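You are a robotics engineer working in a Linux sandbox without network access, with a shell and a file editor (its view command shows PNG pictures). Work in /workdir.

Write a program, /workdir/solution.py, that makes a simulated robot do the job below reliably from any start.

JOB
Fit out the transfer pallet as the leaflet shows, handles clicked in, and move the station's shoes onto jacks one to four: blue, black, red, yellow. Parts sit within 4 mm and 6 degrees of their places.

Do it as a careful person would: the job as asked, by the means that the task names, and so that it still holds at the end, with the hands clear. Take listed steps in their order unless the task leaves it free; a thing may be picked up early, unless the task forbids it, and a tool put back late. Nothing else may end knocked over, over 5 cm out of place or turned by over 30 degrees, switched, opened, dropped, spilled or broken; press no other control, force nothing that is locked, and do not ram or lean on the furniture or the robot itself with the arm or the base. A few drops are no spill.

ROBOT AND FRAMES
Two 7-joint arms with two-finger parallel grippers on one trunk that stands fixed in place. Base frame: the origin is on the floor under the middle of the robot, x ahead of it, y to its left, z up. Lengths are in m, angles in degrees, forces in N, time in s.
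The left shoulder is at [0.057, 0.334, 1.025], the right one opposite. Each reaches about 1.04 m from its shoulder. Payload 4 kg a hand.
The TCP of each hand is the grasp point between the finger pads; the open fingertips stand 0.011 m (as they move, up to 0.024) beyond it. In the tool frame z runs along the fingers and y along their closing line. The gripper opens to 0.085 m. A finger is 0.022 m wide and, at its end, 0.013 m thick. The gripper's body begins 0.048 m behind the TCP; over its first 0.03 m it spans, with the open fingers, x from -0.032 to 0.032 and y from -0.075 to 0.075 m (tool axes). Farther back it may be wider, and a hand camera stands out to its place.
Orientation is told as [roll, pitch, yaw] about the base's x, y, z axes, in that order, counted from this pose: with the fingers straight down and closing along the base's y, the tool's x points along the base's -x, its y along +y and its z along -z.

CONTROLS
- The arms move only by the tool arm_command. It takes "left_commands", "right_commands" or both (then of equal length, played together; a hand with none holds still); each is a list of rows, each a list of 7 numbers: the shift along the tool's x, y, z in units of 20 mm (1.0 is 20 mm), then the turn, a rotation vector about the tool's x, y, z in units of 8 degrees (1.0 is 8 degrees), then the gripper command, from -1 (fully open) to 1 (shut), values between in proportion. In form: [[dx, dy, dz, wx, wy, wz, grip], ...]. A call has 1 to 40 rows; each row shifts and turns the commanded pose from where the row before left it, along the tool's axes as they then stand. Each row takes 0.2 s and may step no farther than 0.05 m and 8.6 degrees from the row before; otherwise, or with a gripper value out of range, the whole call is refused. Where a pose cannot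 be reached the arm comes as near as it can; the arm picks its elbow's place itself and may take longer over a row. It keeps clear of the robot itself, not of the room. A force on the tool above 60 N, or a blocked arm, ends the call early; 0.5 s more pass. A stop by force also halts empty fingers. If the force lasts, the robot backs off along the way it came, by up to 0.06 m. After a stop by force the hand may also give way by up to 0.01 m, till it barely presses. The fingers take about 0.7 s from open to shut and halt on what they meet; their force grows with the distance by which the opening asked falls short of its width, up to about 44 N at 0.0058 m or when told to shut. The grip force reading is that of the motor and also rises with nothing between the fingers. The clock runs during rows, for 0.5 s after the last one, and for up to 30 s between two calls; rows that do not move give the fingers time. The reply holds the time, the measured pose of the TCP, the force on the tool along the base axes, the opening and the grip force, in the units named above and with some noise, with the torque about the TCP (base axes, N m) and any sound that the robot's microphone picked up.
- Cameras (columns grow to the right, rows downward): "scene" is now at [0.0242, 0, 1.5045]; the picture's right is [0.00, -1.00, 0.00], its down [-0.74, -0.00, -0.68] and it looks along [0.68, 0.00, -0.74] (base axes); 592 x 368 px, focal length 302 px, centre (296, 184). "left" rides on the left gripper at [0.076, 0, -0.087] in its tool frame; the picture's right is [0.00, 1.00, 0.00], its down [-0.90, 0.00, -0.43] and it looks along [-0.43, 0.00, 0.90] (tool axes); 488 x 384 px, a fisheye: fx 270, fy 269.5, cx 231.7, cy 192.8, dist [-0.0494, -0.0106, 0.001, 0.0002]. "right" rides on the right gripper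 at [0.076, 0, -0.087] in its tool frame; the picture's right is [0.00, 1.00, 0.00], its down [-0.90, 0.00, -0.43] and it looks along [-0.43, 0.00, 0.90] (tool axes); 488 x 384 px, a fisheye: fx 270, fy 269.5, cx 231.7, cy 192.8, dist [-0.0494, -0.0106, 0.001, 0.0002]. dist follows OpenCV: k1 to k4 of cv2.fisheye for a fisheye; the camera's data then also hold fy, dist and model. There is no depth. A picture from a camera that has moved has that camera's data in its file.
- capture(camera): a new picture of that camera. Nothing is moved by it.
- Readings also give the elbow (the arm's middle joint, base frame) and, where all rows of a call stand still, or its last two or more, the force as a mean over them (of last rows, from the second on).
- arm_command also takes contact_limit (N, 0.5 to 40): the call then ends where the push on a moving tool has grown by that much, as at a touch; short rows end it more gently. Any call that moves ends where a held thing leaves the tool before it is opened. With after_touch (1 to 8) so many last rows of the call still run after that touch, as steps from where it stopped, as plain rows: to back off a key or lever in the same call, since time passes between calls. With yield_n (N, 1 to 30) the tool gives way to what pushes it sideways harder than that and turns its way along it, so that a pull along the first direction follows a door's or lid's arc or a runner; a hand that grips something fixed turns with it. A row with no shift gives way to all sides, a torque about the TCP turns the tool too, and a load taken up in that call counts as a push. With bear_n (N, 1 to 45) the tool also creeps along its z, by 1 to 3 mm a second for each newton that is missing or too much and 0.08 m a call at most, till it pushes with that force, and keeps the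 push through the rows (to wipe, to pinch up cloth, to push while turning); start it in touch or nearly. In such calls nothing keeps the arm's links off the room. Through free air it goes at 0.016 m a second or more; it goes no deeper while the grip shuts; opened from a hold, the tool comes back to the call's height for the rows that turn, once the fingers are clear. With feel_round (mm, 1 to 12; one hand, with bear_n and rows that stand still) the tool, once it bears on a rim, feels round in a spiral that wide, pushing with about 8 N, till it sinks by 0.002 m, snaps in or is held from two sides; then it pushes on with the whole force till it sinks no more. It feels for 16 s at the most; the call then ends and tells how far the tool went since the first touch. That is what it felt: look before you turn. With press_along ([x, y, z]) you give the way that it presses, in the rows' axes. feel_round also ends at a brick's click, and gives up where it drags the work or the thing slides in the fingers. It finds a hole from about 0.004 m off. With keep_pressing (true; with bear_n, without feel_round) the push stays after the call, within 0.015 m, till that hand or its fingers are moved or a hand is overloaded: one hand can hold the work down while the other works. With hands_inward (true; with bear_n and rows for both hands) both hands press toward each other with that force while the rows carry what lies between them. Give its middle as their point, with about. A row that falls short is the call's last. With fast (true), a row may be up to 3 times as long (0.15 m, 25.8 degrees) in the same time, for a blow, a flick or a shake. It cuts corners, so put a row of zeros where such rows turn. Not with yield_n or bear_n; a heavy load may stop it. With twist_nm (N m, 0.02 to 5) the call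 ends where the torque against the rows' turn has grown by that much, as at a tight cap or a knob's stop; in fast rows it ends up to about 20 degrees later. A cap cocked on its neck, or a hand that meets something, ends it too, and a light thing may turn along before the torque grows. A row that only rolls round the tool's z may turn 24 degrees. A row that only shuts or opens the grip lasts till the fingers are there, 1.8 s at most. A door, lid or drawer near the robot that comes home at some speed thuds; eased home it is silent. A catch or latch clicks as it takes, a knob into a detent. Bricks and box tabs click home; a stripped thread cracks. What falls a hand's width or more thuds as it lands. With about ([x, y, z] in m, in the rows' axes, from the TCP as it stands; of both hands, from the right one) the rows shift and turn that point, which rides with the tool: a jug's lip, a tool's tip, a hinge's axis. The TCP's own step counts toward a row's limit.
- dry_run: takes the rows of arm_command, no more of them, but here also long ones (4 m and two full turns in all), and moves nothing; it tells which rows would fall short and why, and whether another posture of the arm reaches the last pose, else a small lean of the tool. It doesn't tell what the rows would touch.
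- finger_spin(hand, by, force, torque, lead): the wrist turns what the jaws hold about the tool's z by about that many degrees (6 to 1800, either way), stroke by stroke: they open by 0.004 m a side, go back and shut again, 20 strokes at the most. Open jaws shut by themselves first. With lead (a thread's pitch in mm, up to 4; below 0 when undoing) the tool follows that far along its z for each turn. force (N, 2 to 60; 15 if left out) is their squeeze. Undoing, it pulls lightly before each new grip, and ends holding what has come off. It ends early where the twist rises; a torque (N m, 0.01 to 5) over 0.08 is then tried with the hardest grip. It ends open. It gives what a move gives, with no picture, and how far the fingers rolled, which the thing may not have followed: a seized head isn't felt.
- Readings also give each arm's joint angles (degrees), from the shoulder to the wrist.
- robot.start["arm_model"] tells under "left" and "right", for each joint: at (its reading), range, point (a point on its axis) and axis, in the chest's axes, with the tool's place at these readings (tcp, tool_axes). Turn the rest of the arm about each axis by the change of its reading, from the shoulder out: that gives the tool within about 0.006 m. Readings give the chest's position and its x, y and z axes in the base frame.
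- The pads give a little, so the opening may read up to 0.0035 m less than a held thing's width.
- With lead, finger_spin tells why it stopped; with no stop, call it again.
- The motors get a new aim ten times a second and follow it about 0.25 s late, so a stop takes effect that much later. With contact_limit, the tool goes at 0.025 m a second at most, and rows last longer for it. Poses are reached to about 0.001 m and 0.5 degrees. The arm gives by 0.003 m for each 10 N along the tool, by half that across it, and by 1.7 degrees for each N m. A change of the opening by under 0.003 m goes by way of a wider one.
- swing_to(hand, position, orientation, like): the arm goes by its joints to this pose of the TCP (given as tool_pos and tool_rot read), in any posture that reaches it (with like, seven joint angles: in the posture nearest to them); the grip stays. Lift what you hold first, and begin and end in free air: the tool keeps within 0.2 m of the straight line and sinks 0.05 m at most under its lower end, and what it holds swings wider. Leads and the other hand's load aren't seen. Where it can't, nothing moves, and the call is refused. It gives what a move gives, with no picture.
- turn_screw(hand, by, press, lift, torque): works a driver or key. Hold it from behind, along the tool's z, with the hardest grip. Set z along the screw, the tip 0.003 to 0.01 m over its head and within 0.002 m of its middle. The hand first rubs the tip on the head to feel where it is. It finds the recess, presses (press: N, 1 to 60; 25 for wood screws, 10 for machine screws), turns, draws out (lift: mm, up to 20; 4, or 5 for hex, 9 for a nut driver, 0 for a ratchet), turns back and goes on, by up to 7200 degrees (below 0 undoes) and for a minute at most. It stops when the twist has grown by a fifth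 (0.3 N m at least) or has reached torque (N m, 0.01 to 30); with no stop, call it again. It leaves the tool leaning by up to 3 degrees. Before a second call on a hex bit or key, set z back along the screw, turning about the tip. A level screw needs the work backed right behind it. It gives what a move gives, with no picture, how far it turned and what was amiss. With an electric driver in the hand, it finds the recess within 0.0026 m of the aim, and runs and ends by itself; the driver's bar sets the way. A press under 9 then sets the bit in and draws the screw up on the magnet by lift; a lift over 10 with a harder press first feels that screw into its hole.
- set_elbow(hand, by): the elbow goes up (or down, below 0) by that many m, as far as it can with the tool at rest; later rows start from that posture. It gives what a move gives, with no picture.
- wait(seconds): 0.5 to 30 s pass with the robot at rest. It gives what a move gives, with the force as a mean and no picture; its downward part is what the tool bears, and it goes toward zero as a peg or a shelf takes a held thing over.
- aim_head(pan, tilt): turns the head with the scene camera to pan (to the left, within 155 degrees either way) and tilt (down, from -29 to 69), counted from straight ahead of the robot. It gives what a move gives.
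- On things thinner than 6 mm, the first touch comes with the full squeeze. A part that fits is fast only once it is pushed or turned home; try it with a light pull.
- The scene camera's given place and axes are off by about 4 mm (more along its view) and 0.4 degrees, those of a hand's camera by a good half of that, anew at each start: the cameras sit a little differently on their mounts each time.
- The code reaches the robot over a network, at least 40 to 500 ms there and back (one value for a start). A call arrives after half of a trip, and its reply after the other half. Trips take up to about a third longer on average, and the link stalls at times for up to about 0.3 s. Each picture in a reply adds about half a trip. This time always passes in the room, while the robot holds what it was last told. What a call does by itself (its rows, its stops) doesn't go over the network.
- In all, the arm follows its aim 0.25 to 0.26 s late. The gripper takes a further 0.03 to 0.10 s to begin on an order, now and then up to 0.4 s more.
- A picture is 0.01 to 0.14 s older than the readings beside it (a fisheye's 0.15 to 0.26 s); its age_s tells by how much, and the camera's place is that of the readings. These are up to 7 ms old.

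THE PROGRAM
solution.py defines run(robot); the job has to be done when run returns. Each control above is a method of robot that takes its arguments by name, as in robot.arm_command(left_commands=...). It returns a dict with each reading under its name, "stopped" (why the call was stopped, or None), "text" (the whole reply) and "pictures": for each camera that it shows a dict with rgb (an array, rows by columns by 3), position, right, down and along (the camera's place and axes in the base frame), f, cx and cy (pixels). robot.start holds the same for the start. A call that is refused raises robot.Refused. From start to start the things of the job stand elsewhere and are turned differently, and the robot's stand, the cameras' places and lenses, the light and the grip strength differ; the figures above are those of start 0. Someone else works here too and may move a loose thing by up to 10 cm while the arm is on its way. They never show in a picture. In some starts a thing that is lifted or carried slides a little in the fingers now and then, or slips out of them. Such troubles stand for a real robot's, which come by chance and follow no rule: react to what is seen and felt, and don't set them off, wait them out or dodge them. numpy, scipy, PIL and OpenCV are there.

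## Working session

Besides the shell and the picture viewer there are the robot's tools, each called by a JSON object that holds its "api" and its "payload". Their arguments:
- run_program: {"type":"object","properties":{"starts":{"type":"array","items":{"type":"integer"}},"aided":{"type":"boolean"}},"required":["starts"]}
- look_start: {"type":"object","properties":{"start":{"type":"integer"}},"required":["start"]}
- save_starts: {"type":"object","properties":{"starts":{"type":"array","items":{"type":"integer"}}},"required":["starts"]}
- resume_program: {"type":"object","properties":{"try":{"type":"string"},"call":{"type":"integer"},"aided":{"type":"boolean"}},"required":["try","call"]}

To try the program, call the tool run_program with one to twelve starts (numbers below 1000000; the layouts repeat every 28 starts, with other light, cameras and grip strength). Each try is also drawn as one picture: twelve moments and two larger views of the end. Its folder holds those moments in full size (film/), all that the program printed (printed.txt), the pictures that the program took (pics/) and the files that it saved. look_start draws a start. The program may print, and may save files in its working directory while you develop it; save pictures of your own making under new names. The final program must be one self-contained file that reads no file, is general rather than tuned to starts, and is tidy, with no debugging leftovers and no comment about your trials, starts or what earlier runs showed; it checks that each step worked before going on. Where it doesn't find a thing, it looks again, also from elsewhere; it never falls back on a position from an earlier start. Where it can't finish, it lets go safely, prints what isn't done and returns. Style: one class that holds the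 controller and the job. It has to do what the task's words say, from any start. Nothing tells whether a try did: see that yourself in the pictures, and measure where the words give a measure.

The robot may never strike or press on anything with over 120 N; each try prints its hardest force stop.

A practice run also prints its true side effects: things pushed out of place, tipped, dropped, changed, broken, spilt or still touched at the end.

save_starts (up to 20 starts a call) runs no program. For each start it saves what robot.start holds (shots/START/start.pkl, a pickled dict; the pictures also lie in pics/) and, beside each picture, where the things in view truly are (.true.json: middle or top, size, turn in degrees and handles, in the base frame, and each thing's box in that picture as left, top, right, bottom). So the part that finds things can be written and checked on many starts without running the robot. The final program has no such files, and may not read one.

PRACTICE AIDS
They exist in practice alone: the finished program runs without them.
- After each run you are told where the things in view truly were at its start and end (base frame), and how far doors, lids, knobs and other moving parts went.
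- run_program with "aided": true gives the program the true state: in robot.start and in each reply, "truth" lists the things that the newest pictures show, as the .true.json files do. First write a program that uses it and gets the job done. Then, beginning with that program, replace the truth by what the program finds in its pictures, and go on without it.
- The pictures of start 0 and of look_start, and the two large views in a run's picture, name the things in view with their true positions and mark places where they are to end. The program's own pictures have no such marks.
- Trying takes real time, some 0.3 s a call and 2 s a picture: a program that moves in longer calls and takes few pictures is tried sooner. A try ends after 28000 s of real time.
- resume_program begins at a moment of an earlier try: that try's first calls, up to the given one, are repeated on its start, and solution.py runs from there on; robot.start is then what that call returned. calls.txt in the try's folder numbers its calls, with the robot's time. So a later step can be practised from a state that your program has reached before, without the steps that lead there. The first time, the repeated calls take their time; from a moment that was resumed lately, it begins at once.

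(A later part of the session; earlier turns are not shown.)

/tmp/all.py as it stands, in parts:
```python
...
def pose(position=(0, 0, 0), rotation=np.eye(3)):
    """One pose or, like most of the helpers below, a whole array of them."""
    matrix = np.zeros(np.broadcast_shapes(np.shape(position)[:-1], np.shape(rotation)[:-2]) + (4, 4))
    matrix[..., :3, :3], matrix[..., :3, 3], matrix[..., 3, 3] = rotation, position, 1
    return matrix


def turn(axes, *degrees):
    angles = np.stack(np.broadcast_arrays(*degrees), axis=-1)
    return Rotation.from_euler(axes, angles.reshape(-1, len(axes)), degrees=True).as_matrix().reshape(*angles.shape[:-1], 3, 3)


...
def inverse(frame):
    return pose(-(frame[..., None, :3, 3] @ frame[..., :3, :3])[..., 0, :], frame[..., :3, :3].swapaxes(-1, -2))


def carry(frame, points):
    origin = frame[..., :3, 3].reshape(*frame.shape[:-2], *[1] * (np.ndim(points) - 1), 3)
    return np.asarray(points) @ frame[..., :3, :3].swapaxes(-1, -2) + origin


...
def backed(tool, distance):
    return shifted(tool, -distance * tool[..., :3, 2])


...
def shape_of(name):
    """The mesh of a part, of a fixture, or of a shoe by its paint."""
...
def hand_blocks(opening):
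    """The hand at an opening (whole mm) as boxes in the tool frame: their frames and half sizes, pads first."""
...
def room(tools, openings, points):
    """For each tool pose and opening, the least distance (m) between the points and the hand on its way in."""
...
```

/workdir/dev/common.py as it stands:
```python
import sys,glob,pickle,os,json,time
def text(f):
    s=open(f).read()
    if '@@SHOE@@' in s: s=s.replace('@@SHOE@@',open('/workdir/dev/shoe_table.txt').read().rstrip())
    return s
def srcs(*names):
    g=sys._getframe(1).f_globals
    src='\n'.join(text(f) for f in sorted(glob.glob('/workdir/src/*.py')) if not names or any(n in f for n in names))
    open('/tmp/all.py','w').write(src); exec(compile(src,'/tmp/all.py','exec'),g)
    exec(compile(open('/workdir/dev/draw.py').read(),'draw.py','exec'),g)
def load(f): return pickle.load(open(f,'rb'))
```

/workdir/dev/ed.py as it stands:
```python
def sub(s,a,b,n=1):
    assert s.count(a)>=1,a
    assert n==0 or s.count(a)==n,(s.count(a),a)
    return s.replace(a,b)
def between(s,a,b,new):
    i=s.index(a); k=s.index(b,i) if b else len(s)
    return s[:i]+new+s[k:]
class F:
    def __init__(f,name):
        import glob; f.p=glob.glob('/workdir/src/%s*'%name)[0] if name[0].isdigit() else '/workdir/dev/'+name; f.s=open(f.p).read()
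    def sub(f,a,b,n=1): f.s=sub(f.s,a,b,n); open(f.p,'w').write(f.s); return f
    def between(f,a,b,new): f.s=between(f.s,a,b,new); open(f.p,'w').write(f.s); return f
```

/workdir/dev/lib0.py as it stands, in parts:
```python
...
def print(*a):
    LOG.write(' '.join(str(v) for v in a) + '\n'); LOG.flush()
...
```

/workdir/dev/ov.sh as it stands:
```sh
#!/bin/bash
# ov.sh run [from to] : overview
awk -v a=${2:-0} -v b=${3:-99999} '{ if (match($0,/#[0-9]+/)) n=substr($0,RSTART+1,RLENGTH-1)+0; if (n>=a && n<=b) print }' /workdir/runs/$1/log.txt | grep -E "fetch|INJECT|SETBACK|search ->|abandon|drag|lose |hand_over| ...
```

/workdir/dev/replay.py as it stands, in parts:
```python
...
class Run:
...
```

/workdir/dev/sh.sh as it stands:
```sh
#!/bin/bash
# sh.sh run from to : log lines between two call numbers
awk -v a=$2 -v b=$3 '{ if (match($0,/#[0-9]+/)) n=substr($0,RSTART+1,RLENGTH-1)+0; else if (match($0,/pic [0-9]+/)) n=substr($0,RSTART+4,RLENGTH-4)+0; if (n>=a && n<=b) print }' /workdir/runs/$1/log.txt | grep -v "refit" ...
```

```bash
cd /workdir; cat src/35_find.py; cat src/30_vision.py
```

```text
# ---------------------------------------------------------------- searching the bench

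TELLTALES = {'shoe': ('red', 'yellow', 'blue', 'white', 'mint'), 'handle': ('orange',), 'rest': ('green',), 'post': ('steel', 'navy')}
SURE, STILL, PLAIN = 0.52, 0.46, 0.72     # least quality of a find; least match of a known thing; a match beyond doubt
CELL = 0.005
PLAN = np.stack(np.meshgrid(np.arange(0.2, 1.4, CELL), np.arange(-1.1, 1.1, CELL), [0.0], indexing='ij'), axis=-1)[:, :, 0]


def plan_cells(points):
    """Where points lie in maps of the room as seen from above."""
    index = ((points[..., :2] - PLAN[0, 0, :2]) / CELL + 0.5).astype(int)
    return index[..., 0].clip(0, PLAN.shape[0] - 1), index[..., 1].clip(0, PLAN.shape[1] - 1)


def bench_map(views, height):
    """How far each cell of the plan lies inside the outline of the wooden top."""
    wood = np.zeros(PLAN.shape[:2], np.uint8)
    for view in views:
        cells = cells_of(view, carry(inverse(view.frame), PLAN + UP * height))
        wood |= (view.colours[PAINTS.index('wood')].ravel()[cells] > 200) & view.valid.ravel()[cells]
    _, labels, sizes, _ = cv2.connectedComponentsWithStats(cv2.morphologyEx(wood, cv2.MORPH_OPEN, np.ones((3, 3))))
    top = (labels == 1 + sizes[1:, cv2.CC_STAT_AREA].argmax()).astype(np.uint8)
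    cv2.fillConvexPoly(top, cv2.convexHull(cv2.findNonZero(top)), 1)
    return CELL * (cv2.distanceTransform(top, cv2.DIST_L2, 3) - cv2.distanceTransform(1 - top, cv2.DIST_L2, 3))


def nearest_views(views, point, count=5):
    """The closest views that show the neighbourhood of a point."""
    around = point + 0.02 * WAYS[:75:5]
    showing = [view for view in views if in_sight(view, around).mean() > 0.3]
    return sorted(showing, key=lambda view: np.linalg.norm(view.frame[:3, 3] - point))[:count]


def judged(views, shape, frame, agreeing):
    """A pose, how much of the thing shows, how well colours and edges match, and how sure a find it would be."""
    like, covered = resemblance(views, shape, frame)
    gained = evidence(views, shape, frame[None])[0] / (covered + 0.1)
    return SimpleNamespace(frame=frame, covered=covered, like=like, agreeing=agreeing, match=0.5 * like + 0.5 * agreeing,
                           quality=0.25 * like + 0.25 * gained + 0.5 * agreeing)


def merit_of(found):
    return found.quality * min(found.covered, 4) ** 0.3


def refine(views, shape, start, reaches=(8, 6, 4, 3, 2, 2)):
    """Fits a resting thing near a pose, and sets it exactly upright if its edges allow that."""
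    frame, agreeing = fit(views, shape, start, leeway(6, 6, 6, 8, 8, 8), reaches=reaches)
    if frame[2, 2] > 0.94:
        straight = pose(carry(frame, shape.middle), turn('z', heading(frame))) @ pose(-shape.middle)
        straight, share = fit(views, shape, straight, leeway(3, 3, 3, 0.01, 0.01, 5), reaches=(5, 3, 2, 2))
        if share > agreeing - 0.06:
            frame, agreeing = straight, share
    return judged(views, shape, frame, agreeing)


def follow(views, shape, start, errors, axes=None):
    """Refits a thing in close views."""
    return judged(views, shape, *fit(views, shape, start, errors, axes, reaches=(14, 9, 6, 4, 3, 2, 2)))


def track(views, shape, start, errors, axes=None):
    """Follows a thing; where that fits poorly, other starts within its leeway are tried too."""
    axes = pose(carry(start, shape.middle)) if axes is None else axes
    best = follow(views, shape, start, errors, axes)
    if best.match < PLAIN:
        twists = np.random.default_rng(0).normal(size=(1500, 6)) * errors * 1.5
        starts = axes @ pose(twists[:, :3], spin(twists[:, 3:])) @ inverse(axes) @ start
        likely = starts[np.argsort(-evidence(views, shape, starts))[:4]]
        other = max((follow(views, shape, frame, errors, axes) for frame in likely), key=merit_of)
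        best = other if other.match > best.match + 0.05 and merit_of(other) > merit_of(best) else best
    return best


def hop(fitted, best, shape, errors, tries):
    """Improves a find by fitting it anew from starts that are scattered about the best pose so far."""
    for twist in np.random.default_rng(tries).normal(size=(tries, 6)) * errors * np.resize((1.5, 1, 0.6), (tries, 1)):
        best = max(best, fitted(nudged(best.frame, twist, pose(carry(best.frame, shape.middle)))), key=merit_of)
    return best


def polish(views, shape, start):
    """Fits a resting thing that may lie or lean well off a pose."""
    best = refine(views, shape, start)
    if best.match < PLAIN:
        frames = climb(lambda frames: evidence(views, shape, frames), np.array([start] * 8), shape.middle, leeway(6, 6, 6, 7, 7, 7),
                       rounds=(8, 8, 6, 4, 3, 2, 2))
        best = max(best, *(refine(views, shape, frame) for frame in frames), key=merit_of)
    if best.match < PLAIN and best.quality > 0.7 * SURE:
        best = hop(lambda frame: refine(views, shape, frame), best, shape, leeway(2, 2, 2, 3, 3, 3), 6)
    return best


def find_fixture(views, name, height, nearest, farthest):
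    """A level thing that faces the robot, with its origin at a height and between two distances ahead."""
    shape, telltale = shape_of(name), {'pallet': 'yellow', 'leaflet': 'paper'}.get(name, 'slate')

    def merit(frames):
        return evidence(views, shape, frames)

    def fitted(frame):
        seen = judged(views, shape, *fit(views, shape, frame, leeway(20, 20, 0.2, 0.01, 0.01, 4), reaches=(12, 8, 5, 3, 2)))
        seen.quality *= 0.5 + 0.5 * resemblance(views, shape, seen.frame, [telltale])[0]
        return seen

    places = list(product(np.arange(nearest, farthest, 0.02), np.arange(-0.65, 0.65, 0.03), [height]))
    starts = pose(np.array(places)[:, None], turn('z', np.arange(-20, 21, 10))).reshape(-1, 4, 4)
    starts, found = starts[np.argsort(-merit(starts))], []
    while len(starts) and len(found) < 6:
        close = np.linalg.norm(starts[:, :3, 3] - starts[0, :3, 3], axis=1) < 0.12
        found.append(fitted(climb(merit, starts[close][:12], shape.middle, leeway(10, 15, 0, 0, 0, 3), rounds=(12, 6, 4, 2, 1, 1))[0]))
        starts = starts[~close]
    return hop(fitted, max(found, key=merit_of), shape, leeway(15, 25, 0, 0, 0, 7), 90 if name == 'leaflet' else 6)


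def find_near(views, shape, point, paint, bench):
    """The best pose, in any attitude, of a thing that shows a paint at about that point."""
    own = shape.probe_paints == PAINTS.index('leather' if paint in SHOE_ORDER else paint)
    outline = shape.vertices[thinned(shape.vertices, 30)]

    def merit(frames):
        lowest = carry(frames, outline)[..., 2].min(axis=1) - bench
        return evidence(views, shape, frames) - len(views) * (ramp(lowest, 0, -0.03) + 0.3 * ramp(lowest, 0.025, 0.15))

    starts = pose(point, ATTITUDES) @ pose(-shape.probes[own].mean(axis=0))
    resting = shifted(starts, UP * (bench - carry(starts, outline)[..., 2].min(axis=1))[:, None])
    spread = 3 + 80 * shape.radius
    frames = climb(merit, np.r_[starts[::2], resting], shape.middle, leeway(spread, spread, spread, 9, 9, 9))
    return max((refine(views, shape, frame) for frame in frames), key=merit_of).frame

# ---------------------------------------------------------------- pictures

WOOD = np.array([160.0, 130.0, 92.0])


def ramp(value, low, high):
    return np.clip((value - low) / (high - low), 0, 1)


def likenesses(image):
    """For each of the PAINTS, how much each pixel looks like it (0 to 255)."""
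    hue, saturation, value = cv2.split(cv2.cvtColor(cv2.GaussianBlur(image, (0, 0), 0.7) / 255, cv2.COLOR_RGB2HSV))

    def near(centre, full, none):
        return ramp(np.abs((hue - centre + 180) % 360 - 180), none, full)

    lit, pale = ramp(value, 0.06, 0.14), ramp(saturation, 0.36, 0.24)
    dim = ramp(saturation * value, 0.13, 0.08)
    maps = {
        'wood': near(33, 8, 14) * ramp(saturation, 0.22, 0.32) * ramp(saturation, 0.72, 0.62) * ramp(value, 0.15, 0.28),
        'room': np.full_like(hue, 0.75),
        'red': near(355, 12, 20) * ramp(saturation, 0.40, 0.55) * lit,
        'orange': near(17, 8, 13) * ramp(saturation - 0.2 * ramp(hue, 19, 27), 0.32, 0.45) * ramp(value, 0.12, 0.25),
        'yellow': near(43, 8, 13) * ramp(saturation, 0.56, 0.68) * lit,
        'green': near(120, 30, 50) * ramp(saturation, 0.20, 0.38) * lit,
        'mint': near(145, 30, 50) * ramp(saturation, 0.12, 0.24) * lit,
        'blue': near(222, 20, 35) * ramp(saturation, 0.28, 0.45) * ramp(value, 0.03, 0.08),
        'black': dim * ramp(value, 0.34, 0.20),
        'slate': dim * ramp(value, 0.52, 0.40),
        'steel': pale * ramp(value, 0.24, 0.42),
        'grey': pale * ramp(value, 0.14, 0.26),
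        'white': pale * ramp(value, 0.24, 0.46)}
    maps['mirror'] = 0.55 + 0.45 * np.maximum(pale, dim)
    maps['paper'] = 1 - maps['wood']
    maps['navy'] = np.maximum(maps['blue'], maps['black'])
    maps['leather'] = np.max([maps[colour] for colour in SHOE_ORDER], axis=0)
    return np.array([(255 * maps[paint]).astype(np.uint8) for paint in PAINTS])


def woody(image):
    hue, saturation, value = cv2.split(cv2.cvtColor(image / 255, cv2.COLOR_RGB2HSV))
    return (np.abs(hue - 34) < 9) & (saturation > 0.28) & (saturation < 0.58) & (value > 0.25)


def develop(picture, gain):
    """A picture without its lens's distortion, its colours balanced on the bench's wood where enough of that shows."""
    image = picture['rgb'].astype(np.float32)
    lens = np.array([[picture['f'], 0, picture['cx']], [0, picture.get('fy', picture['f']), picture['cy']], [0, 0, 1]])
    valid = np.ones(image.shape[:2], np.uint8)
    wood = woody(image)
    if wood.mean() > 0.04:
        gain = (WOOD / np.median(image[wood], axis=0)).astype(np.float32)
    if 'dist' in picture:
        flat = np.array([[lens[0, 0], 0, 330], [0, lens[0, 0], 225], [0, 0, 1]])
        maps = cv2.fisheye.initUndistortRectifyMap(lens, np.array(picture['dist'], float), np.eye(3), flat, (660, 440), cv2.CV_32FC1)
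        image, valid, lens = cv2.remap(image, *maps, cv2.INTER_CUBIC), cv2.remap(valid, *maps, cv2.INTER_NEAREST), flat
        valid &= cv2.circle(np.zeros_like(valid), (330, 225), int(1.3 * flat[0, 0]), 1, -1)
    image = np.maximum(image, 0) * gain
    valid = cv2.erode(valid, np.ones((5, 5)), borderValue=0) > 0
    patches, labels, sizes, _ = cv2.connectedComponentsWithStats(cv2.erode(woody(image).astype(np.uint8), np.ones((3, 3))))
    bench = np.zeros(valid.shape, np.uint8)
    large = np.isin(labels, [k for k in range(1, patches) if sizes[k, cv2.CC_STAT_AREA] > 150])
    if large.any():
        cv2.fillConvexPoly(bench, cv2.convexHull(cv2.findNonZero(large.astype(np.uint8))), 1)
    return SimpleNamespace(image=image, focal=lens[0, 0], centre=lens[:2, 2], valid=valid, gain=gain,
                           ground=1 - bench, colours=likenesses(image))


def pixels_of(view, local):
    return local[..., :2] / np.maximum(local[..., 2:], 0.002) * view.focal + view.centre.astype(local.dtype)


def project(view, points):
    """Pixels of base-frame points; the view's frame has x to the right, y down and z along the sight."""
    return pixels_of(view, carry(inverse(view.frame), points))


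def cells_of(view, local):
    """Flat indices of the pixels that show points of the view's frame; those outside land on its invalid border."""
    rows, columns = view.valid.shape
    pixels = pixels_of(view, local) + 0.5
    return np.clip(pixels[..., 1], 0, rows - 1).astype(np.int32) * columns + np.clip(pixels[..., 0], 0, columns - 1).astype(np.int32)


def in_sight(view, points, slack=0.004):
    local = carry(inverse(view.frame), points)
    return (local[..., 2] > 0.01) & (local[..., 2] < view.depth.ravel()[cells_of(view, local)] + slack)


def expect(view, things):
    """Draws the known things and the hands into a view: how far off they are and how well they explain each pixel."""
    placed = [(thing.shape, thing.frame) for thing in things if thing.frame is not None] + view.hands
    corners = np.concatenate([carry(inverse(view.frame) @ frame, shape.corners) for shape, frame in placed])
    paints = np.concatenate([shape.paints for shape, _ in placed])
    normals = np.cross(corners[:, 1] - corners[:, 0], corners[:, 2] - corners[:, 0])
    offsets = (normals * corners[:, 0]).sum(axis=1)
    outlines = (16 * pixels_of(view, corners)).astype(np.int32)
    drawn = np.flatnonzero((offsets < 0) & (corners[..., 2].min(axis=1) > 0.004) & (outlines.max(axis=1) > 0).all(axis=1)
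                           & (outlines.min(axis=1) < 16 * np.array(view.valid.shape[::-1])).all(axis=1))
    face = np.full(view.valid.shape, len(corners), np.int32)
    for k in drawn[np.argsort(-corners[drawn, :, 2].max(axis=1))].tolist():
        cv2.fillConvexPoly(face, outlines[k], k, cv2.LINE_4, 4)
    planes = np.r_[normals / np.minimum(offsets, -1e-15)[:, None], [(0, 0, 0.1)]].astype(np.float32)
    across, down = ((np.arange(size, dtype=np.float32) - np.float32(middle)) / np.float32(view.focal)
                    for size, middle in zip(face.shape[::-1], view.centre))
    nearness = planes[:, 0][face] * across + planes[:, 1][face] * down[:, None] + planes[:, 2][face]
    depth = np.maximum(1 / np.maximum(nearness, 0.1), np.r_[corners[..., 2].min(axis=1), 0].astype(np.float32)[face])
    view.depth = cv2.erode(np.where(view.valid, depth, np.float32(0)), np.ones((3, 3)))
    paint = np.where(face < len(corners), np.r_[paints, 0][face], view.ground)
    view.explained = np.take_along_axis(view.colours, paint[None], 0)[0]
    return view


# ---------------------------------------------------------------- finding a thing by its colours

def probed(view, shape, frames):
    """For each pose and probe of a mesh: how much it shows (1 in all for a whole view), how like its paint its pixel
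    is, and how well that pixel is explained already."""
    eye = carry(inverse(frames), view.frame[:3, 3]) - shape.middle
    points = carry((inverse(view.frame) @ frames).astype(np.float32), shape.probes)
    cells = cells_of(view, points)
    weight = shape.shown[(eye @ WAYS.T).argmax(axis=1)] * ((points[..., 2] < view.depth.ravel()[cells] + 0.006) & (points[..., 2] > 0.01))
    return (weight, view.colours.ravel()[cells + shape.probe_paints * view.valid.size] / np.float32(255),
            view.explained.ravel()[cells] / np.float32(255))


def evidence(views, shape, frames):
    """For each pose, how much better the mesh explains the pixels it covers than what is known does."""
    return sum((weight * (like - explained - 0.08)).sum(axis=1) for weight, like, explained in (probed(view, shape, frames) for view in views))


def resemblance(views, shape, frame, paints=PAINTS):
    """How like their paints the mesh's visible patches of these paints are, and how much of them shows."""
    weight, like, _ = np.concatenate([probed(view, shape, frame[None]) for view in views], axis=1)
    weight = weight * np.isin(shape.probe_paints, [PAINTS.index(paint) for paint in paints])
    return (weight * like).sum() / (weight.sum() + 0.002), weight.sum()


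def climb(merit, starts, middle, errors, rounds=(60, 30, 16, 10, 6, 4, 3)):
    """Improves the best of many starting poses by trying ever smaller random changes; returns the best few."""
    chance = np.random.default_rng(len(starts))
    frames, merits = starts, merit(starts)
    for number, keep in enumerate(rounds):
        frames = frames[np.argsort(-merits)[:keep]]
        steps = chance.normal(size=(len(frames), 20 + 8 * number, 6)) * errors * 0.75 ** number
        steps[:, 0] = 0
        centres = carry(frames, middle)[:, None]
        turns = spin(steps[..., 3:].reshape(-1, 3)).reshape(*steps.shape[:2], 3, 3)
        tried = pose(centres + steps[..., :3], turns) @ pose(-centres) @ frames[:, None]
        scores = merit(tried.reshape(-1, 4, 4)).reshape(steps.shape[:2])
        frames, merits = tried[np.arange(len(frames)), scores.argmax(axis=1)], scores.max(axis=1)
    return frames[np.argsort(-merits)]


def clusters(views, paints, grid, spread, count):
    """The places in a grid of points where most views show one of the paints and nothing known accounts for it."""
    votes, voters = np.zeros((2, *grid.shape[:3]), np.float32)
    for view in views:
        fresh = np.maximum(view.colours[[PAINTS.index(paint) for paint in paints]].max(axis=0).astype(np.float32) - view.explained, 0)
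        local = carry(inverse(view.frame), grid)
        cells = cells_of(view, local)
        seen = (local[..., 2] > 0.02) & (local[..., 2] < view.depth.ravel()[cells])
        votes += seen * np.sqrt(cv2.blur(fresh / 255, (5, 5)).ravel()[cells].clip(0, 1))
        voters += seen
    density = gaussian_filter((votes / (voters + 0.7)) ** 4, spread, mode='nearest')
    peaks = (density == maximum_filter(density, 5)) & (density > 0.002)
    return grid[peaks][np.argsort(-density[peaks])[:count]]


# ---------------------------------------------------------------- placing a thing by its edges

def sample(image, pixels):
    return cv2.remap(image, pixels.astype(np.float32), None, cv2.INTER_LINEAR, borderMode=cv2.BORDER_REPLICATE)


def edge_matches(view, shape, frame, reach):
    """Pairs the visible edges of a mesh with edges in the picture that lie within reach pixels across them."""
    eye = carry(inverse(frame), view.frame[:3, 3])
    facing = (np.einsum('ij,ij->i', shape.normals, eye - shape.corners[:, 0]) > 0)[shape.sides]
    index = np.flatnonzero((facing[:, 0] != facing[:, 1]) | (shape.sharp & facing[:, 0]))
    index = index[in_sight(view, carry(frame, shape.edge[index]))]
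    index = index[~hidden(eye, shape.edge[index], shape.corners)]
    if not len(index):
        return None
    points, facing = carry(frame, shape.edge[index] + shape.warp[index]), facing[index]
    near = np.where(facing[:, 0], shape.sides[index, 0], shape.sides[index, 1])
    far = shape.sides[index].sum(axis=1) - near
    pixels = project(view, points)
    along = project(view, points + MM * shape.tangents[index] @ frame[:3, :3].T) - pixels
    normals = unit(along[:, ::-1] * (1, -1))
    inward = project(view, points + 0.05 * (carry(frame, shape.corners[near].mean(axis=1)) - points)) - pixels
    normals *= -np.sign(np.einsum('ij,ij->i', normals, inward) + 1e-12)[:, None]
    offsets = np.arange(-reach - 2, reach + 2.1, 0.5)
    line = pixels[:, None] + offsets[:, None] * normals[:, None]
    profile = sum(sample(view.image, line + side * unit(along)[:, None]) for side in (-1, 0, 1)) / 3
    strength = np.linalg.norm(profile[:, 2:] - profile[:, :-2], axis=2)[:, 3:-3]
    inner, outer = np.zeros((2, *line.shape[:2]))
    for paint in set(shape.paints[near]) | set(shape.paints[far]):
        likeness = sample(view.colours[paint], line) / 255
        inner[shape.paints[near] == paint] = likeness[shape.paints[near] == paint]
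        outer[shape.paints[far] == paint] = likeness[shape.paints[far] == paint]
    beyond = np.where((facing.all(axis=1) & (near != far))[:, None], outer[:, 8:], 1 - inner[:, 8:])
    likely = (0.1 + 0.9 * inner[:, :-8]) * (0.4 + 0.6 * beyond)
    offsets = offsets[4:-4]
    merit = np.sqrt(strength) * likely * np.exp(-0.5 * (offsets / (0.9 * reach)) ** 2)
    merit[:, 1:-1] *= (strength[:, 1:-1] >= strength[:, :-2]) & (strength[:, 1:-1] >= strength[:, 2:])
    best, row = 1 + merit[:, 1:-1].argmax(axis=1), np.arange(len(index))
    before, peak, after = (strength[row, best + k] for k in (-1, 0, 1))
    miss = offsets[best] + np.clip(0.25 * (after - before) / (2 * peak - before - after + 1e-6), -0.25, 0.25)
    slope = np.stack([((project(view, points + 0.1 * MM * axis) - pixels) * normals).sum(axis=1) for axis in np.eye(3)], 1)
    scale = view.focal * MM / np.linalg.norm(points - view.frame[:3, 3], axis=1)
    return SimpleNamespace(index=index, points=points, slope=slope / (0.1 * MM), miss=miss, scale=scale,
                           weight=ramp(peak, 3, 14) * likely[row, best] * (merit[row, best] > 0),
                           length=np.minimum(np.linalg.norm(along, axis=1) / scale, 1))


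def robust(found, reach):
    """Least-squares weights of edge matches. Far ones count less, and so do very close views, where the mesh's own errors show."""
    weight = found.weight * found.length / (1 + (found.miss / max(0.5, 0.35 * reach)) ** 2) ** 1.5
    return weight / (1 + (0.55 * found.scale) ** 4) ** 0.5


def nudged(frame, twist, axes):
    """The frame shifted along and turned about the given axes."""
    return axes @ pose(twist[:3], spin(twist[3:])) @ inverse(axes) @ frame


def twist_rows(found, axes):
    local = found.slope @ axes[:3, :3]
    return np.c_[local, np.cross(carry(inverse(axes), found.points), local)]


def leeway(*values):
    """Expected errors: three shifts in mm and three turns in degrees."""
    return np.r_[np.multiply(values[:3], MM), np.radians(values[3:])]


def fit(views, shape, start, errors, axes=None, reaches=(8, 6, 4, 3, 2, 2)):
    """Moves a mesh onto its edges in the views. Returns the pose and the share of its edges that agree."""
    axes = pose(carry(start, shape.middle)) if axes is None else axes
    frame, twist, agreeing = start, np.zeros(6), 0.0
    for reach in reaches:
        matches = [found for found in (edge_matches(view, shape, frame, reach) for view in views) if found]
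        if not matches:
            return frame, 0.0
        normal, gradient = np.diag(errors ** -2.0), -twist / errors ** 2
        for found in matches:
            rows, weight = twist_rows(found, shifted(axes, axes[:3, :3] @ twist[:3])), robust(found, reach)
            normal, gradient = normal + rows.T * weight @ rows, gradient + rows.T * weight @ found.miss
        twist = twist + np.linalg.solve(normal, gradient)
        frame = nudged(start, twist, axes)
        agreeing = (sum((found.length * np.sqrt(found.weight) * (np.abs(found.miss) < 0.8 + 0.4 * found.scale)).sum() for found in matches)
                    / (5 + sum(found.length.sum() for found in matches)))
    return frame, agreeing


def as_seen(view, shape, frame):
    """The mesh with its edges drawn onto those that a picture shows at a known pose, which takes out the mesh's own errors."""
    found, warp = edge_matches(view, shape, frame, 4), shape.warp.copy()
    if found:
        warp[found.index] = found.slope @ frame[:3, :3] * ((found.weight > 0.02) * found.miss / (found.slope ** 2).sum(axis=1))[:, None]
    return SimpleNamespace(**{**vars(shape), 'warp': warp})


def edge_shift(view, shape, before, after):
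    """By how many pixels a mesh's visible edges move across themselves from one pose to another."""
    found = edge_matches(view, shape, after, 2)
    return np.abs((found.slope * (found.points - carry(before @ inverse(after), found.points))).sum(axis=1) * found.weight).max() if found else 0.0


def calibrate(views, shape, start):
    """Fits a level mesh and the mounting of the cameras together. Returns the mesh's pose and each camera's error."""
    cameras = sorted({view.camera for view in views})
    errors = np.r_[leeway(30, 30, 10, 0.02, 0.02, 5), np.tile(leeway(3, 3, 5, 0.3, 0.3, 0.3), len(cameras)),
                   np.tile(leeway(0.4, 0.4, 0.4, 0.06, 0.06, 0.06), len(views))]
    axes, state = pose(start[:3, 3]), np.zeros(len(errors))
    blocks = np.arange(len(errors)).reshape(-1, 6)
    for reach in (14, 10, 7, 5, 3, 2, 2, 2):
        normal, gradient = np.diag(errors ** -2.0), -state / errors ** 2
        for view, own in zip(views, blocks[1 + len(cameras):]):
            mount, trial = blocks[1 + cameras.index(view.camera)], SimpleNamespace(**vars(view))
            trial.frame = nudged(view.frame, state[mount] + state[own], view.frame)
            found = edge_matches(trial, shape, nudged(start, state[:6], axes), reach)
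            if found:
                rows, weight = np.zeros((len(found.miss), len(errors))), robust(found, reach)
                rows[:, :6] = twist_rows(found, axes)
                rows[:, mount] = rows[:, own] = -twist_rows(found, trial.frame)
                normal, gradient = normal + rows.T * weight @ rows, gradient + rows.T * weight @ found.miss
        state = state + np.linalg.solve(normal, gradient)
    return nudged(start, state[:6], axes), {camera: pose(state[own[:3]], spin(state[own[3:]])) for camera, own in zip(cameras, blocks[1:])}
```

```bash
cd /workdir; dev/sh.sh 020_start150 0 150 190 | head -120
```

```text
#0 t0 survey 
#54 survey -> 
pallet [760 -246 764][0 0 0]
station [759 185 746][0 0 0]
rack [593 -51 758][0 0 0]
leaflet [950 -112 741][-6 0 0]
handle [593 -380 744][90 0 0]
handle [616 -256 750][90 0 -27]
post [593 90 744][0 0 0]
post [641 453 740][-72 0 0]
post [593 160 744][180 0 0]
post [592 300 744][-180 0 0]
rest [550 -43 740][-143 0 0]
rest [634 -219 740][152 0 0]
rest [524 137 740][90 0 0]
rest [575 -479 740][34 0 0]
blue [819 228 785][0 0 0]
black [819 52 785][0 0 0]
red [738 378 764][-128 5 89]
yellow [818 140 785][0 0 0] (586s)
#54 t101 fetch handle [593 -380 744][90 0 0] cost 0.5 right at [-5 0 36] z [-0.3 0 -1] y [0 1 0] w 14 o 40 tilt 15 az -90 str 0.4
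track handle pic 59 m0.96 l0.97 c0.8 base [-0.1 0.8 0][0 0 -0.1] T[-0.4 0.5 0.5] y0 t0
follow handle pic 63 m0.93 l0.94 c0.8 base [-0.7 0.4 0][0 0 -0.1] T[-1.1 0.9 0.5] y0 t0
follow handle pic 67 m0.90 l0.92 c0.7 base [-0.5 0.3 0][0 0 0.2] T[-0.5 1.2 -0.5] y0 t1
#67 attach -> grip force 44.0 width 13.9 bar 0.55 (4s)
follow handle pic 70 m0.84 l0.89 c0.7 pads [0 0 0][0 -0.1 0] 
#70 sight_load -> [-0.3 0.8 -1.2][0 -0.2 -0.1] T[-1.3 1.5 0.4] y0 t1 (4s)
#70 t155 deliver handle
#70 t155 set_down cost 0.0 pallet [760 -443 750][180 0 0] tilt 15 az 0 str 0.0
follow handle pic 73 m0.86 l0.87 c0.7 pads [-1.3 0.1 2.1][0 -2.5 0.1] 
#73 sight_load -> [-0.3 0.8 -1.2][0 -0.2 -0.1] T[-1.9 -1.2 -0.9] y90 t1 
#75 right n19 STOP [757.8 -442.6 821] F[0.5 -0.1 0.1] w13.9 3
#76 the right tool went since the first touch: [0.0009, -0.0003, -0.011] / stopped in row 1 (right hand): it sank and bears again, or is held from two sides; the commanded pose is now the me
#76 right n1 STOP [757.5 -441.8 810.8] F[0.1 -0.4 0.6] w13.9 
#78 heard: snap
#78 right n8 STOP [757.7 -441.2 808.5] F[0.8 -0.2 0.2] w13.9 6
#78 insert -> True [1 -0.4 -1][-0.3 0 -0.1] (8s)
#82 t175 fetch handle [616 -256 750][90 0 -27] cost 10.4 right at [-17 0 45] z [0.5 0 -0.9] y [0 1 0] w 14 o 40 tilt 39 az 52 str 0.5
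track handle pic 85 m0.80 l0.93 c0.6 base [-2.4 -2.9 1][-0.9 1.6 -1.5] T[7.2 -3.8 4.4] y0 t0
follow handle pic 89 m0.74 l0.88 c0.6 base [0.6 -1.4 0.8][-0.2 0.8 0] T[7.8 -5.2 5.2] y0 t0
follow handle pic 93 m0.71 l0.86 c0.7 base [-0.7 0.1 0.5][-0.2 -1.9 0.8] T[8.1 -5.1 4.7] y0 t4
#93 attach -> grip force 43.8 width 18.2 bar 0.55 
follow handle pic 96 m0.57 l0.71 c0.7 pads [-0.6 0.4 1.1][-0.1 -0.2 0.5] 
#96 sight_load -> [0.7 -0.3 -0.4][1.7 0 -1.8] T[-0.4 -6 2.7] y-1 t25 
#96 t198 deliver handle
#96 t198 hand_over cost 8.6 at [19 0 52] z [-0.9 0 -0.5] y [0 1 0] w 14 o 40
track handle pic 100+103+105 m0.80 l0.89 c2.1 pads [-5.5 0.8 0.9][-1 -2 0.4] 
#105 measure_load -> True [-2.4 0.5 4.3][1.4 -2.1 -0.7] T[-0.5 -1.2 0.1] y15 t22 bar 0.54 (14s)
follow handle pic 110 m0.83 l0.86 c0.8 base [0.7 1 -2.1][-0.2 0.8 -0.5] T[0.2 -0.2 -2] y15 t22
follow handle pic 114 m0.82 l0.80 c0.8 base [0.1 1 -0.2][-1.1 -0.3 0.3] T[0.3 0.8 -2.2] y15 t22
follow handle pic 118 m0.76 l0.81 c0.8 base [0 -0.5 -0.2][0 0.5 -0.3] T[1.3 0.3 -2.4] y15 t22
#118 attach -> grip force 44.1 width 14.1 bar 0.55 
follow handle pic 123 m0.78 l0.81 c0.8 pads [0.2 0 0.8][0.1 0.5 -0.1] 
#123 sight_load -> [0.2 0.2 0.3][-0.5 0 0.1] T[0.7 -0.3 -2.1] y15 t22 
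#123 t243 deliver handle
#123 t243 set_down cost 3.3 pallet [760 -48 750][180 0 0] tilt 60 az 0 str 1.6
follow handle pic 126 m0.81 l0.86 c0.8 pads [-1.9 -0.2 -1.9][0.1 -2.9 -0.2] 
#126 sight_load -> [0.8 0.1 -2.3][-0.2 -2.9 0] T[-2 -0.2 0.5] y90 t2 
#128 left n19 STOP [717.2 -50 825.3] F[-1.2 0 1.4] w14.1 3
#129 the left tool went since the first touch: [-0.0022, 0.0006, -0.0139] / stopped in row 1 (left hand): it sank and bears again, or is held from two sides; the commanded pose is now the me
#129 left n1 STOP [716.7 -49.5 810.4] F[-0.4 0.3 1.6] w14.1 
#131 left n8 STOP [716.6 -49.5 810.4] F[0.7 0.6 -0.1] w14.1 6
#133 left n10 STOP [716.5 -49.3 810.4] F[0.4 0.1 1.1] w14.1 10
#133 insert -> True [-0.8 0 0.8][0.6 -1 -0.1] (11s)
#135 heard: thud, thud
#137 t269 press handle
#142 heard: snap
#142 right n16 STOP [752.8 -51 837.1] F[0.1 -0.3 0.9] w0.0 20
#143 press -> True (10s)
#143 t288 fetch post [641 453 740][-72 0 0] cost 2.6 left at [-2 0 49] z [0.7 0 -0.7] y [0 1 0] w 35 o 60 tilt 45 az -72 str 0.1
track post pic 148 m0.82 l0.96 c0.7 base [1.7 -1.2 0][0 0 0.4] T[1 -1.8 -0.3] y19 t0
```

```bash
cd /workdir; cat dev/replay.py | head -80; cat dev/t28.py; cat dev/tr.py; python3 dev/tr.py 020_start150 rest 0 200 | head -30
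```

```text
import sys; sys.path.insert(0,'/workdir/dev')
from common import *
srcs()
from PIL import Image
def loadall(f):
    out=[]
    with open(f,'rb') as h:
        while True:
            try: out.append(pickle.load(h))
            except EOFError: return out
def ypr(f): return Rotation.from_matrix(f[:3,:3]).as_euler('ZYX',degrees=True)
def delta(a,b,axes=None):
    R=np.eye(3) if axes is None else axes[:3,:3]
    return np.r_[(b-a)[:3,3]@R*1000,np.degrees(spin_of(b[:3,:3]@a[:3,:3].T))@R]
class Run:
    def __init__(s,d):
        s.d=d if os.path.exists(d) else sorted(glob.glob('/workdir/runs/%s*'%d))[0]; L=loadall(s.d+'/looks.pkl'); s.looks={l[0]:l for l in L}
        byplace={}
        for f in sorted(glob.glob(s.d+'/pics/*.png'),key=lambda f:int(os.path.basename(f).split('_')[0])):
            byplace.setdefault(os.path.basename(f).split('_')[1][:-4],[]).append(int(os.path.basename(f).split('_')[0]))
        s.pics,off={},2
        for n,l in s.looks.items():
            k=min(byplace[l[2]],key=lambda k:abs(k-n-off)+1000*(k==0)) if s.pics or n<100 else [k for k in byplace[l[2]] if k][0]
            off=k-n; s.pics[n]='%s/pics/%03d_%s.png'%(s.d,k,l[2])
        s.tracks={t[0]:t for t in loadall(s.d+'/tracks.pkl')}
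    def view(s,n,things=None):
        _,p,cam,frame,gain,aim,width,elbows,T,truth,bench=s.looks[n]
        v=develop(dict(p,rgb=np.array(Image.open(s.pics[n]).convert('RGB'))),gain); v.camera,v.frame,v.hands,v.number,v.truth,v.aim,v.width,v.picture=cam,frame,[],n,truth,aim,width,p
        for h,tool in aim.items():
            e=np.array(elbows[h]); v.hands+=[(hand_shape(round(width[h]/MM)),tool),limb(shoulder(h),e),limb(e,backed(tool,WRIST)[:3,3])]
        v.things=[SimpleNamespace(name=a,shape=shape_of(a),frame=f) for a,f in (T if things is None else things)]; v.bench=bench
        return expect(v,v.things)
    def track(s,n):
        _,name,start,errors,axes,result,T=s.tracks[n]; return s.view(n,T),shape_of(name),start,errors,axes,result
    def state(s,n):
        import zlib; return pickle.loads(zlib.decompress(open(s.d+'/state%04d.z'%n,'rb').read()))
def hand_outline(v,im,k):
    h=v.camera
    for f,half in zip(*hand_blocks(round(v.width[h]/MM))):
        if f[2,3]<-0.06: continue
        P=project(v,carry(v.aim[h]@f,np.array(list(product((-1,1),repeat=3)))*half))
        for a in range(8):
            for b in (1,2,4):
                if a&b: cv2.line(im,tuple(((P[a]+.5)*k-.5).astype(int)),tuple(((P[a-b]+.5)*k-.5).astype(int)),(255,80,80),1)
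if __name__=='__main__':
    r=Run(sys.argv[1]); ims=[]
    for n in sys.argv[2:]:
        n=int(n)
        if n in r.tracks:
            v,shape,start,errors,axes,result=r.track(n); im=draw(v,shape,result,k=1.36,full=True)
        else:
            v=r.view(n); im=None
            for t in v.things: im=draw(v,t.shape,t.frame,k=1.36,full=True,im=im)
        cv2.putText(im,str(n),(10,25),0,0.8,(255,255,0),2); ims.append(im)
    save(sheet(ims))
import sys; sys.path.insert(0,'dev')
from replay import *
def job_at(r,n):
    class R: start={h+k:v for h in HANDS for k,v in (('_tool_pos',[0,0,1]),('_tool_rot',[0,0,0]))}
    j=Job(R); state=r.state(n)
    for p,q in zip(j.parts,state.pop('parts')): vars(p).update(q)
    j.fixtures={n:SimpleNamespace(shape=shape_of(n),**f) for n,f in state.pop('fixtures').items()}
    for p in j.parts: p.shunned=[(*s,4)[:3] for s in p.shunned]
    state['phantoms']=[x for x in state.get('phantoms',[]) if isinstance(x,tuple)]
    vars(j).update(state); j.inland=j.inland.astype(np.float32); return j
if __name__=='__main__':
    j=job_at(Run('013'),565)
    for p in j.parts: print(p.name,(p.frame[:3,3]*1000).round(),ypr(p.frame).round())
"""tr.py run word [from to]: changes in the truth of things whose name has the word"""
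from replay import loadall
import sys,numpy as np
L=loadall('/workdir/runs/%s/looks.pkl'%sys.argv[1]); a,b=map(int,sys.argv[3:5]) if len(sys.argv)>3 else (0,9999); seen=[]
for l in L:
    for t in l[9] or []:
        c=np.array(t['centre'])*1000
        if sys.argv[2] in t['name'] and l[0]<=b:
            old=[s for s in seen if np.abs(s[0]-c).max()<3 and abs(s[1]-t['tilt'])<3]
            if old: old[0][3]=l[0]
            else: seen.append([c,t['tilt'],l[0],l[0],t['yaw']])
for c,tilt,n,m,yaw in seen:
    if m>=a: print('%d-%d'%(n,m),c.round().astype(int).tolist(),'y%d t%d'%(yaw,tilt),end='; ')
print()
4-126 [550, -43, 788] y-53 t0; 4-197 [635, -219, 788] y-117 t0; 4-197 [524, 137, 788] y-180 t0; 4-197 [575, -478, 788] y-54 t0; 137-197 [789, 197, 6] y-122 t90; 
```

```bash
cd /workdir/dev; python3 - <<'E'
from ed import F
s=open('replay.py').read()
s=s.replace("        for n,l in s.looks.items():\n            k=min","        for n,l in s.looks.items() if byplace else ():\n            k=min")
open('replay.py','w').write(s)
E
cat > t50.py <<'E'
from t28 import *
r=Run('020_start150')
l=r.looks[126]; tool=l[5]['left']; print(tool.round(3))
l2=r.looks[137]; print(l2[5]['left'].round(3), l2[7])
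print(l[7])
rest=carry(pose((0.55,-0.043,0.74),turn('z',-143)),shape_of('rest').skin)
T=tool.copy(); T[:3,3]=(0.7165,-0.0493,0.8104)
for o in (14,40):
  for d in (0,0.02,0.04,0.07):
    TT=backed(T,d); out=[]
    for f,h in zip(*hand_blocks(o)):
        out.append(np.linalg.norm(np.maximum(np.abs(carry(inverse(TT@f),rest))-h,0),axis=1).min()*1000)
    print(o,d,np.round(out[12:]))
print(room(T[None],[0.04],rest))
E
python3 t50.py; grep -n "13[0-7]" ../runs/020_start150/calls.txt | head -12 | cut -c1-200
```

```text
[[ 0.5  -0.    0.86  0.72]
 [-0.   -1.    0.   -0.05]
 [ 0.86 -0.   -0.5   0.84]
 [ 0.    0.    0.    1.  ]]
[[ 0.44  0.    0.9   0.65]
 [-0.01 -1.    0.01 -0.05]
 [ 0.9  -0.01 -0.44  0.84]
 [ 0.    0.    0.    1.  ]] {'left': [0.1082, -0.0731, 1.1431], 'right': [0.173, -0.3996, 1.4251]}
{'left': [0.1818, -0.0458, 1.1615], 'right': [0.173, -0.3996, 1.4251]}
14 0 [ 60.  16.   8.  92. 124.  87.]
14 0.02 [ 43.  16.  15.  92. 117.  85.]
14 0.04 [ 29.  16.  26.  96. 114.  85.]
14 0.07 [ 25.  20.  51. 108. 115.  89.]
40 0 [ 60.  16.   8.  92. 124.  87.]
40 0.02 [ 43.  16.  15.  92. 117.  85.]
40 0.04 [ 29.  16.  26.  96. 114.  85.]
40 0.07 [ 25.  20.  51. 108. 115.  89.]
[0.]
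55:55 136.8 s arm_command
130:130 260.3 s wait
131:131 261.7 s arm_command
132:132 262.8 s wait
133:133 264.3 s arm_command
134:134 265.5 s arm_command
135:135 267.7 s arm_command
136:136 268.8 s wait
137:137 268.8 s capture
594:594 1133.3 s arm_command
595:595 1134.4 s wait
596:596 1134.5 s capture
```

```bash
cd /workdir; dev/ov.sh 020_start153 | head -90; head -22 runs/020_start153/log.txt
```

```text
#54 fetch handle [594 -380 742][90 0 0] c0.5 right at [-5 0 36] w 14 o 40 tilt 15 az -90 s0.4
#70 set_down c0.0 pallet [761 -442 748][180 0 0] tilt 15 az -0 s0.0
#82 fetch handle [593 -255 742][-90 0 0] c6.4 right at [9 0 41] w 14 o 40 tilt 45 az 90 s0.1
#108 hand_over c10.5 at [-19 0 52] w 14 o 40
#136 set_down c3.3 pallet [761 -47 748] tilt 60 az 1 s1.6
#147 fetch post [538 240 738][-68 0 0] c1.0 right at [-9 0 31] w 35 o 60 tilt 30 az 112 s0.5
#163 set_down c0.3 pallet [819 -201 748][180 0 0] tilt 30 az -0 s0.1
#172 fetch post [594 161 742][-180 0 0] c0.4 right at [-5 0 30] w 35 o 60 tilt 15 az 0 s0.2
#187 set_down c0.3 pallet [818 -289 749][180 0 0] tilt 13 az -1 s0.3
#197 fetch post [532 -234 738][90 0 0] c0.8 right at [3 0 37] w 35 o 60 tilt 15 az 90 s0.4
#212 set_down c0.3 pallet [816 -378 748] tilt 15 az -0 s0.1
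#221 fetch post [571 356 738][-170 0 0] c3.9 right at [2 0 49] w 35 o 60 tilt 45 az 10 s1.0
#236 set_down c1.8 pallet [818 -113 748][180 0 0] tilt 45 az -1 s1.3
#245 fetch rest [640 54 738][18 0 0] c0.8 right at [5 0 75] w 30 o 56 tilt 15 az 18 s0.0
#260 set_down c0.1 pallet [702 -113 749] tilt 15 az -2 s0.0
SETBACK the rest does not go into its place
#298 set_down c0.0 pallet [702 -113 749] tilt 13 az 3 s0.0
#309 fetch rest [553 52 738][-27 0 0] c0.3 right at [0 0 66] w 12 o 40 tilt 0 az 28 s0.0
#324 set_down c0.3 pallet [703 -201 748] tilt 0 az -146 s0.3
#334 fetch rest [528 -7 738][-110 0 0] c0.4 right at [0 -5 67] w 12 o 40 tilt 15 az 160 s0.1
#348 set_down c0.3 pallet [702 -288 748][180 0 0] tilt 19 az 89 s0.2
SETBACK the rest does not go into its place
#377 set_down c0.3 pallet [702 -288 748] tilt 14 az -92 s0.2
SETBACK the rest does not go into its place
#415 set_down c4.3 None [640 -300 738] tilt 14 az -91 s0.2
#425 fetch rest [632 -213 738][68 0 0] c1.4 right at [0 3 74] w 12 o 40 tilt 15 az 158 s0.0
#439 set_down c0.6 pallet [702 -288 748][180 0 0] tilt 15 az -92 s0.2
#449 fetch rest [640 -300 738] c0.7 right at [0 0 74] w 30 o 56 tilt 0 az 0 s0.0
#464 set_down c0.0 pallet [703 -376 748] tilt 0 az -109 s0.0
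#474 fetch blue [820 229 783] c3.1 left at [-20 -1 67] w 41 o 68 tilt 40 az 3 s0.9
#490 set_down c1.0 pallet [819 -112 797] tilt 40 az 5 s0.8
#501 fetch black [819 53 783] c1.2 right at [-25 0 56] w 44 o 68 tilt 31 az 15 s0.1
#517 set_down c0.3 pallet [818 -201 797] tilt 30 az 13 s0.1
#528 fetch red [736 443 755][127 12 -81] c93.9 left at [-140 1 68] w 31 o 40 tilt 26 az -74 s0.3
#528 drag red[-16 58 0]
#535 lose red [720 501 755][127 12 -81]
#550 search -> | [735 443 753][127 12 -80] (22s)
#550 fetch red [735 443 753][127 12 -80] c94.5 left at [-140 1 68] w 31 o 48 tilt 26 az -76 s0.3
#550 drag red[-16 58 0]
#556 lose red [720 501 753][127 12 -80]
#571 search -> | [735 444 754][127 13 -81] (21s)
#571 fetch red [735 444 754][127 13 -81] c93.9 left at [-140 1 68] w 31 o 40 tilt 26 az -73 s0.2
#571 drag red[-16 58 0]
#577 lose red [719 502 754][127 13 -81]
#592 search -> | [735 444 754][127 13 -81] (25s)
#592 fetch red [735 444 754][127 13 -81] c94.1 left at [-140 1 68] w 31 o 48 tilt 26 az -73 s0.3
#592 drag red[-16 58 0]
#598 lose red [720 502 754][127 13 -81]
#613 search -> | [736 443 753][127 12 -79] (24s)
#613 fetch red [736 443 753][127 12 -79] c94.5 left at [-140 1 68] w 31 o 48 tilt 26 az -78 s0.4
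#629 lose red [729 373 868][125 19 -78]
SETBACK the red has left the left hand
#644 search -> | [785 376 796][100 7 -109] (24s)
#644 fetch red [785 376 796][100 7 -109] c18.5 left at [-98 12 66] w 39 o 64 tilt 26 az -32 s0.4
#659 hand_over c10.7 at [-7 -1 68] w 42 o 68
#669 hand_over c8.8 at [-7 -1 68] w 42 o 68
#697 set_down c0.0 pallet [819 -289 797] tilt 19 az 5 s0.0
#698 INJECT [819 -289 857]
#699 lose red [819 -289 857]
SETBACK the red has left the right hand
#714 search -> | [775 -277 806][2 -13 83] (33s)
#714 fetch red [775 -277 806][2 -13 83] c22.0 right at [-97 5 67] w 38 o 64 tilt 24 az -15 s0.5
#729 hand_over c15.0 at [-7 -1 68] w 42 o 68
#757 set_down c5.7 station [817 53 784] tilt 30 az 4 s0.1
#774 fetch red [818 55 785] c2.2 right at [-25 0 56] w 44 o 68 tilt 31 az 15 s0.1
#790 set_down c0.4 pallet [819 -289 797] tilt 31 az 15 s0.1
#801 fetch yellow [819 141 783] c2.8 right at [-16 -1 63] w 42 o 68 tilt 41 az 12 s0.4
#816 set_down c1.0 pallet [819 -377 797] tilt 41 az 10 s0.8
VERDICT han 1/0/0 han 1/0/0 pos 0/0/0 pos 1/0/0 pos 1/0/0 pos 0/1/0 res 1/0/0 res 1/0/0 res 0/0/1 res 0/0/0 blu 2/0/0 bl
END calls 843 1944 real 2012 cpu 256
#0 t0 survey 
    refit station None [-0.2 -1 0.4][0 0 0.1]
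#54 survey -> 
     pallet [761 -245 762][0 0 0]
     station [760 185 745][0 0 0]
     rack [594 -47 756][0 0 0]
     leaflet [950 32 740][-11 0 0]
     handle [594 -380 742][90 0 0]
     handle [593 -255 742][-90 0 0]
     post [594 161 742][-180 0 0]
     post [571 356 738][-170 0 0]
     post [532 -234 738][90 0 0]
     post [538 240 738][-68 0 0]
     rest [632 -213 738][68 0 0]
     rest [553 52 738][-27 0 0]
     rest [640 54 738][18 0 0]
     rest [528 -7 738][-110 0 0]
     blue [820 229 783][0 0 0]
     black [819 53 783][0 0 0]
     red [736 443 755][127 12 -81]
     yellow [819 141 783][0 0 0] (444s)
#54 t124 fetch handle [594 -380 742][90 0 0] cost 0.5 right at [-5 0 36] z [-0.3 0 -1] y [0 1 0] w 14 o 40 tilt 15 az -90 str 0.4
```

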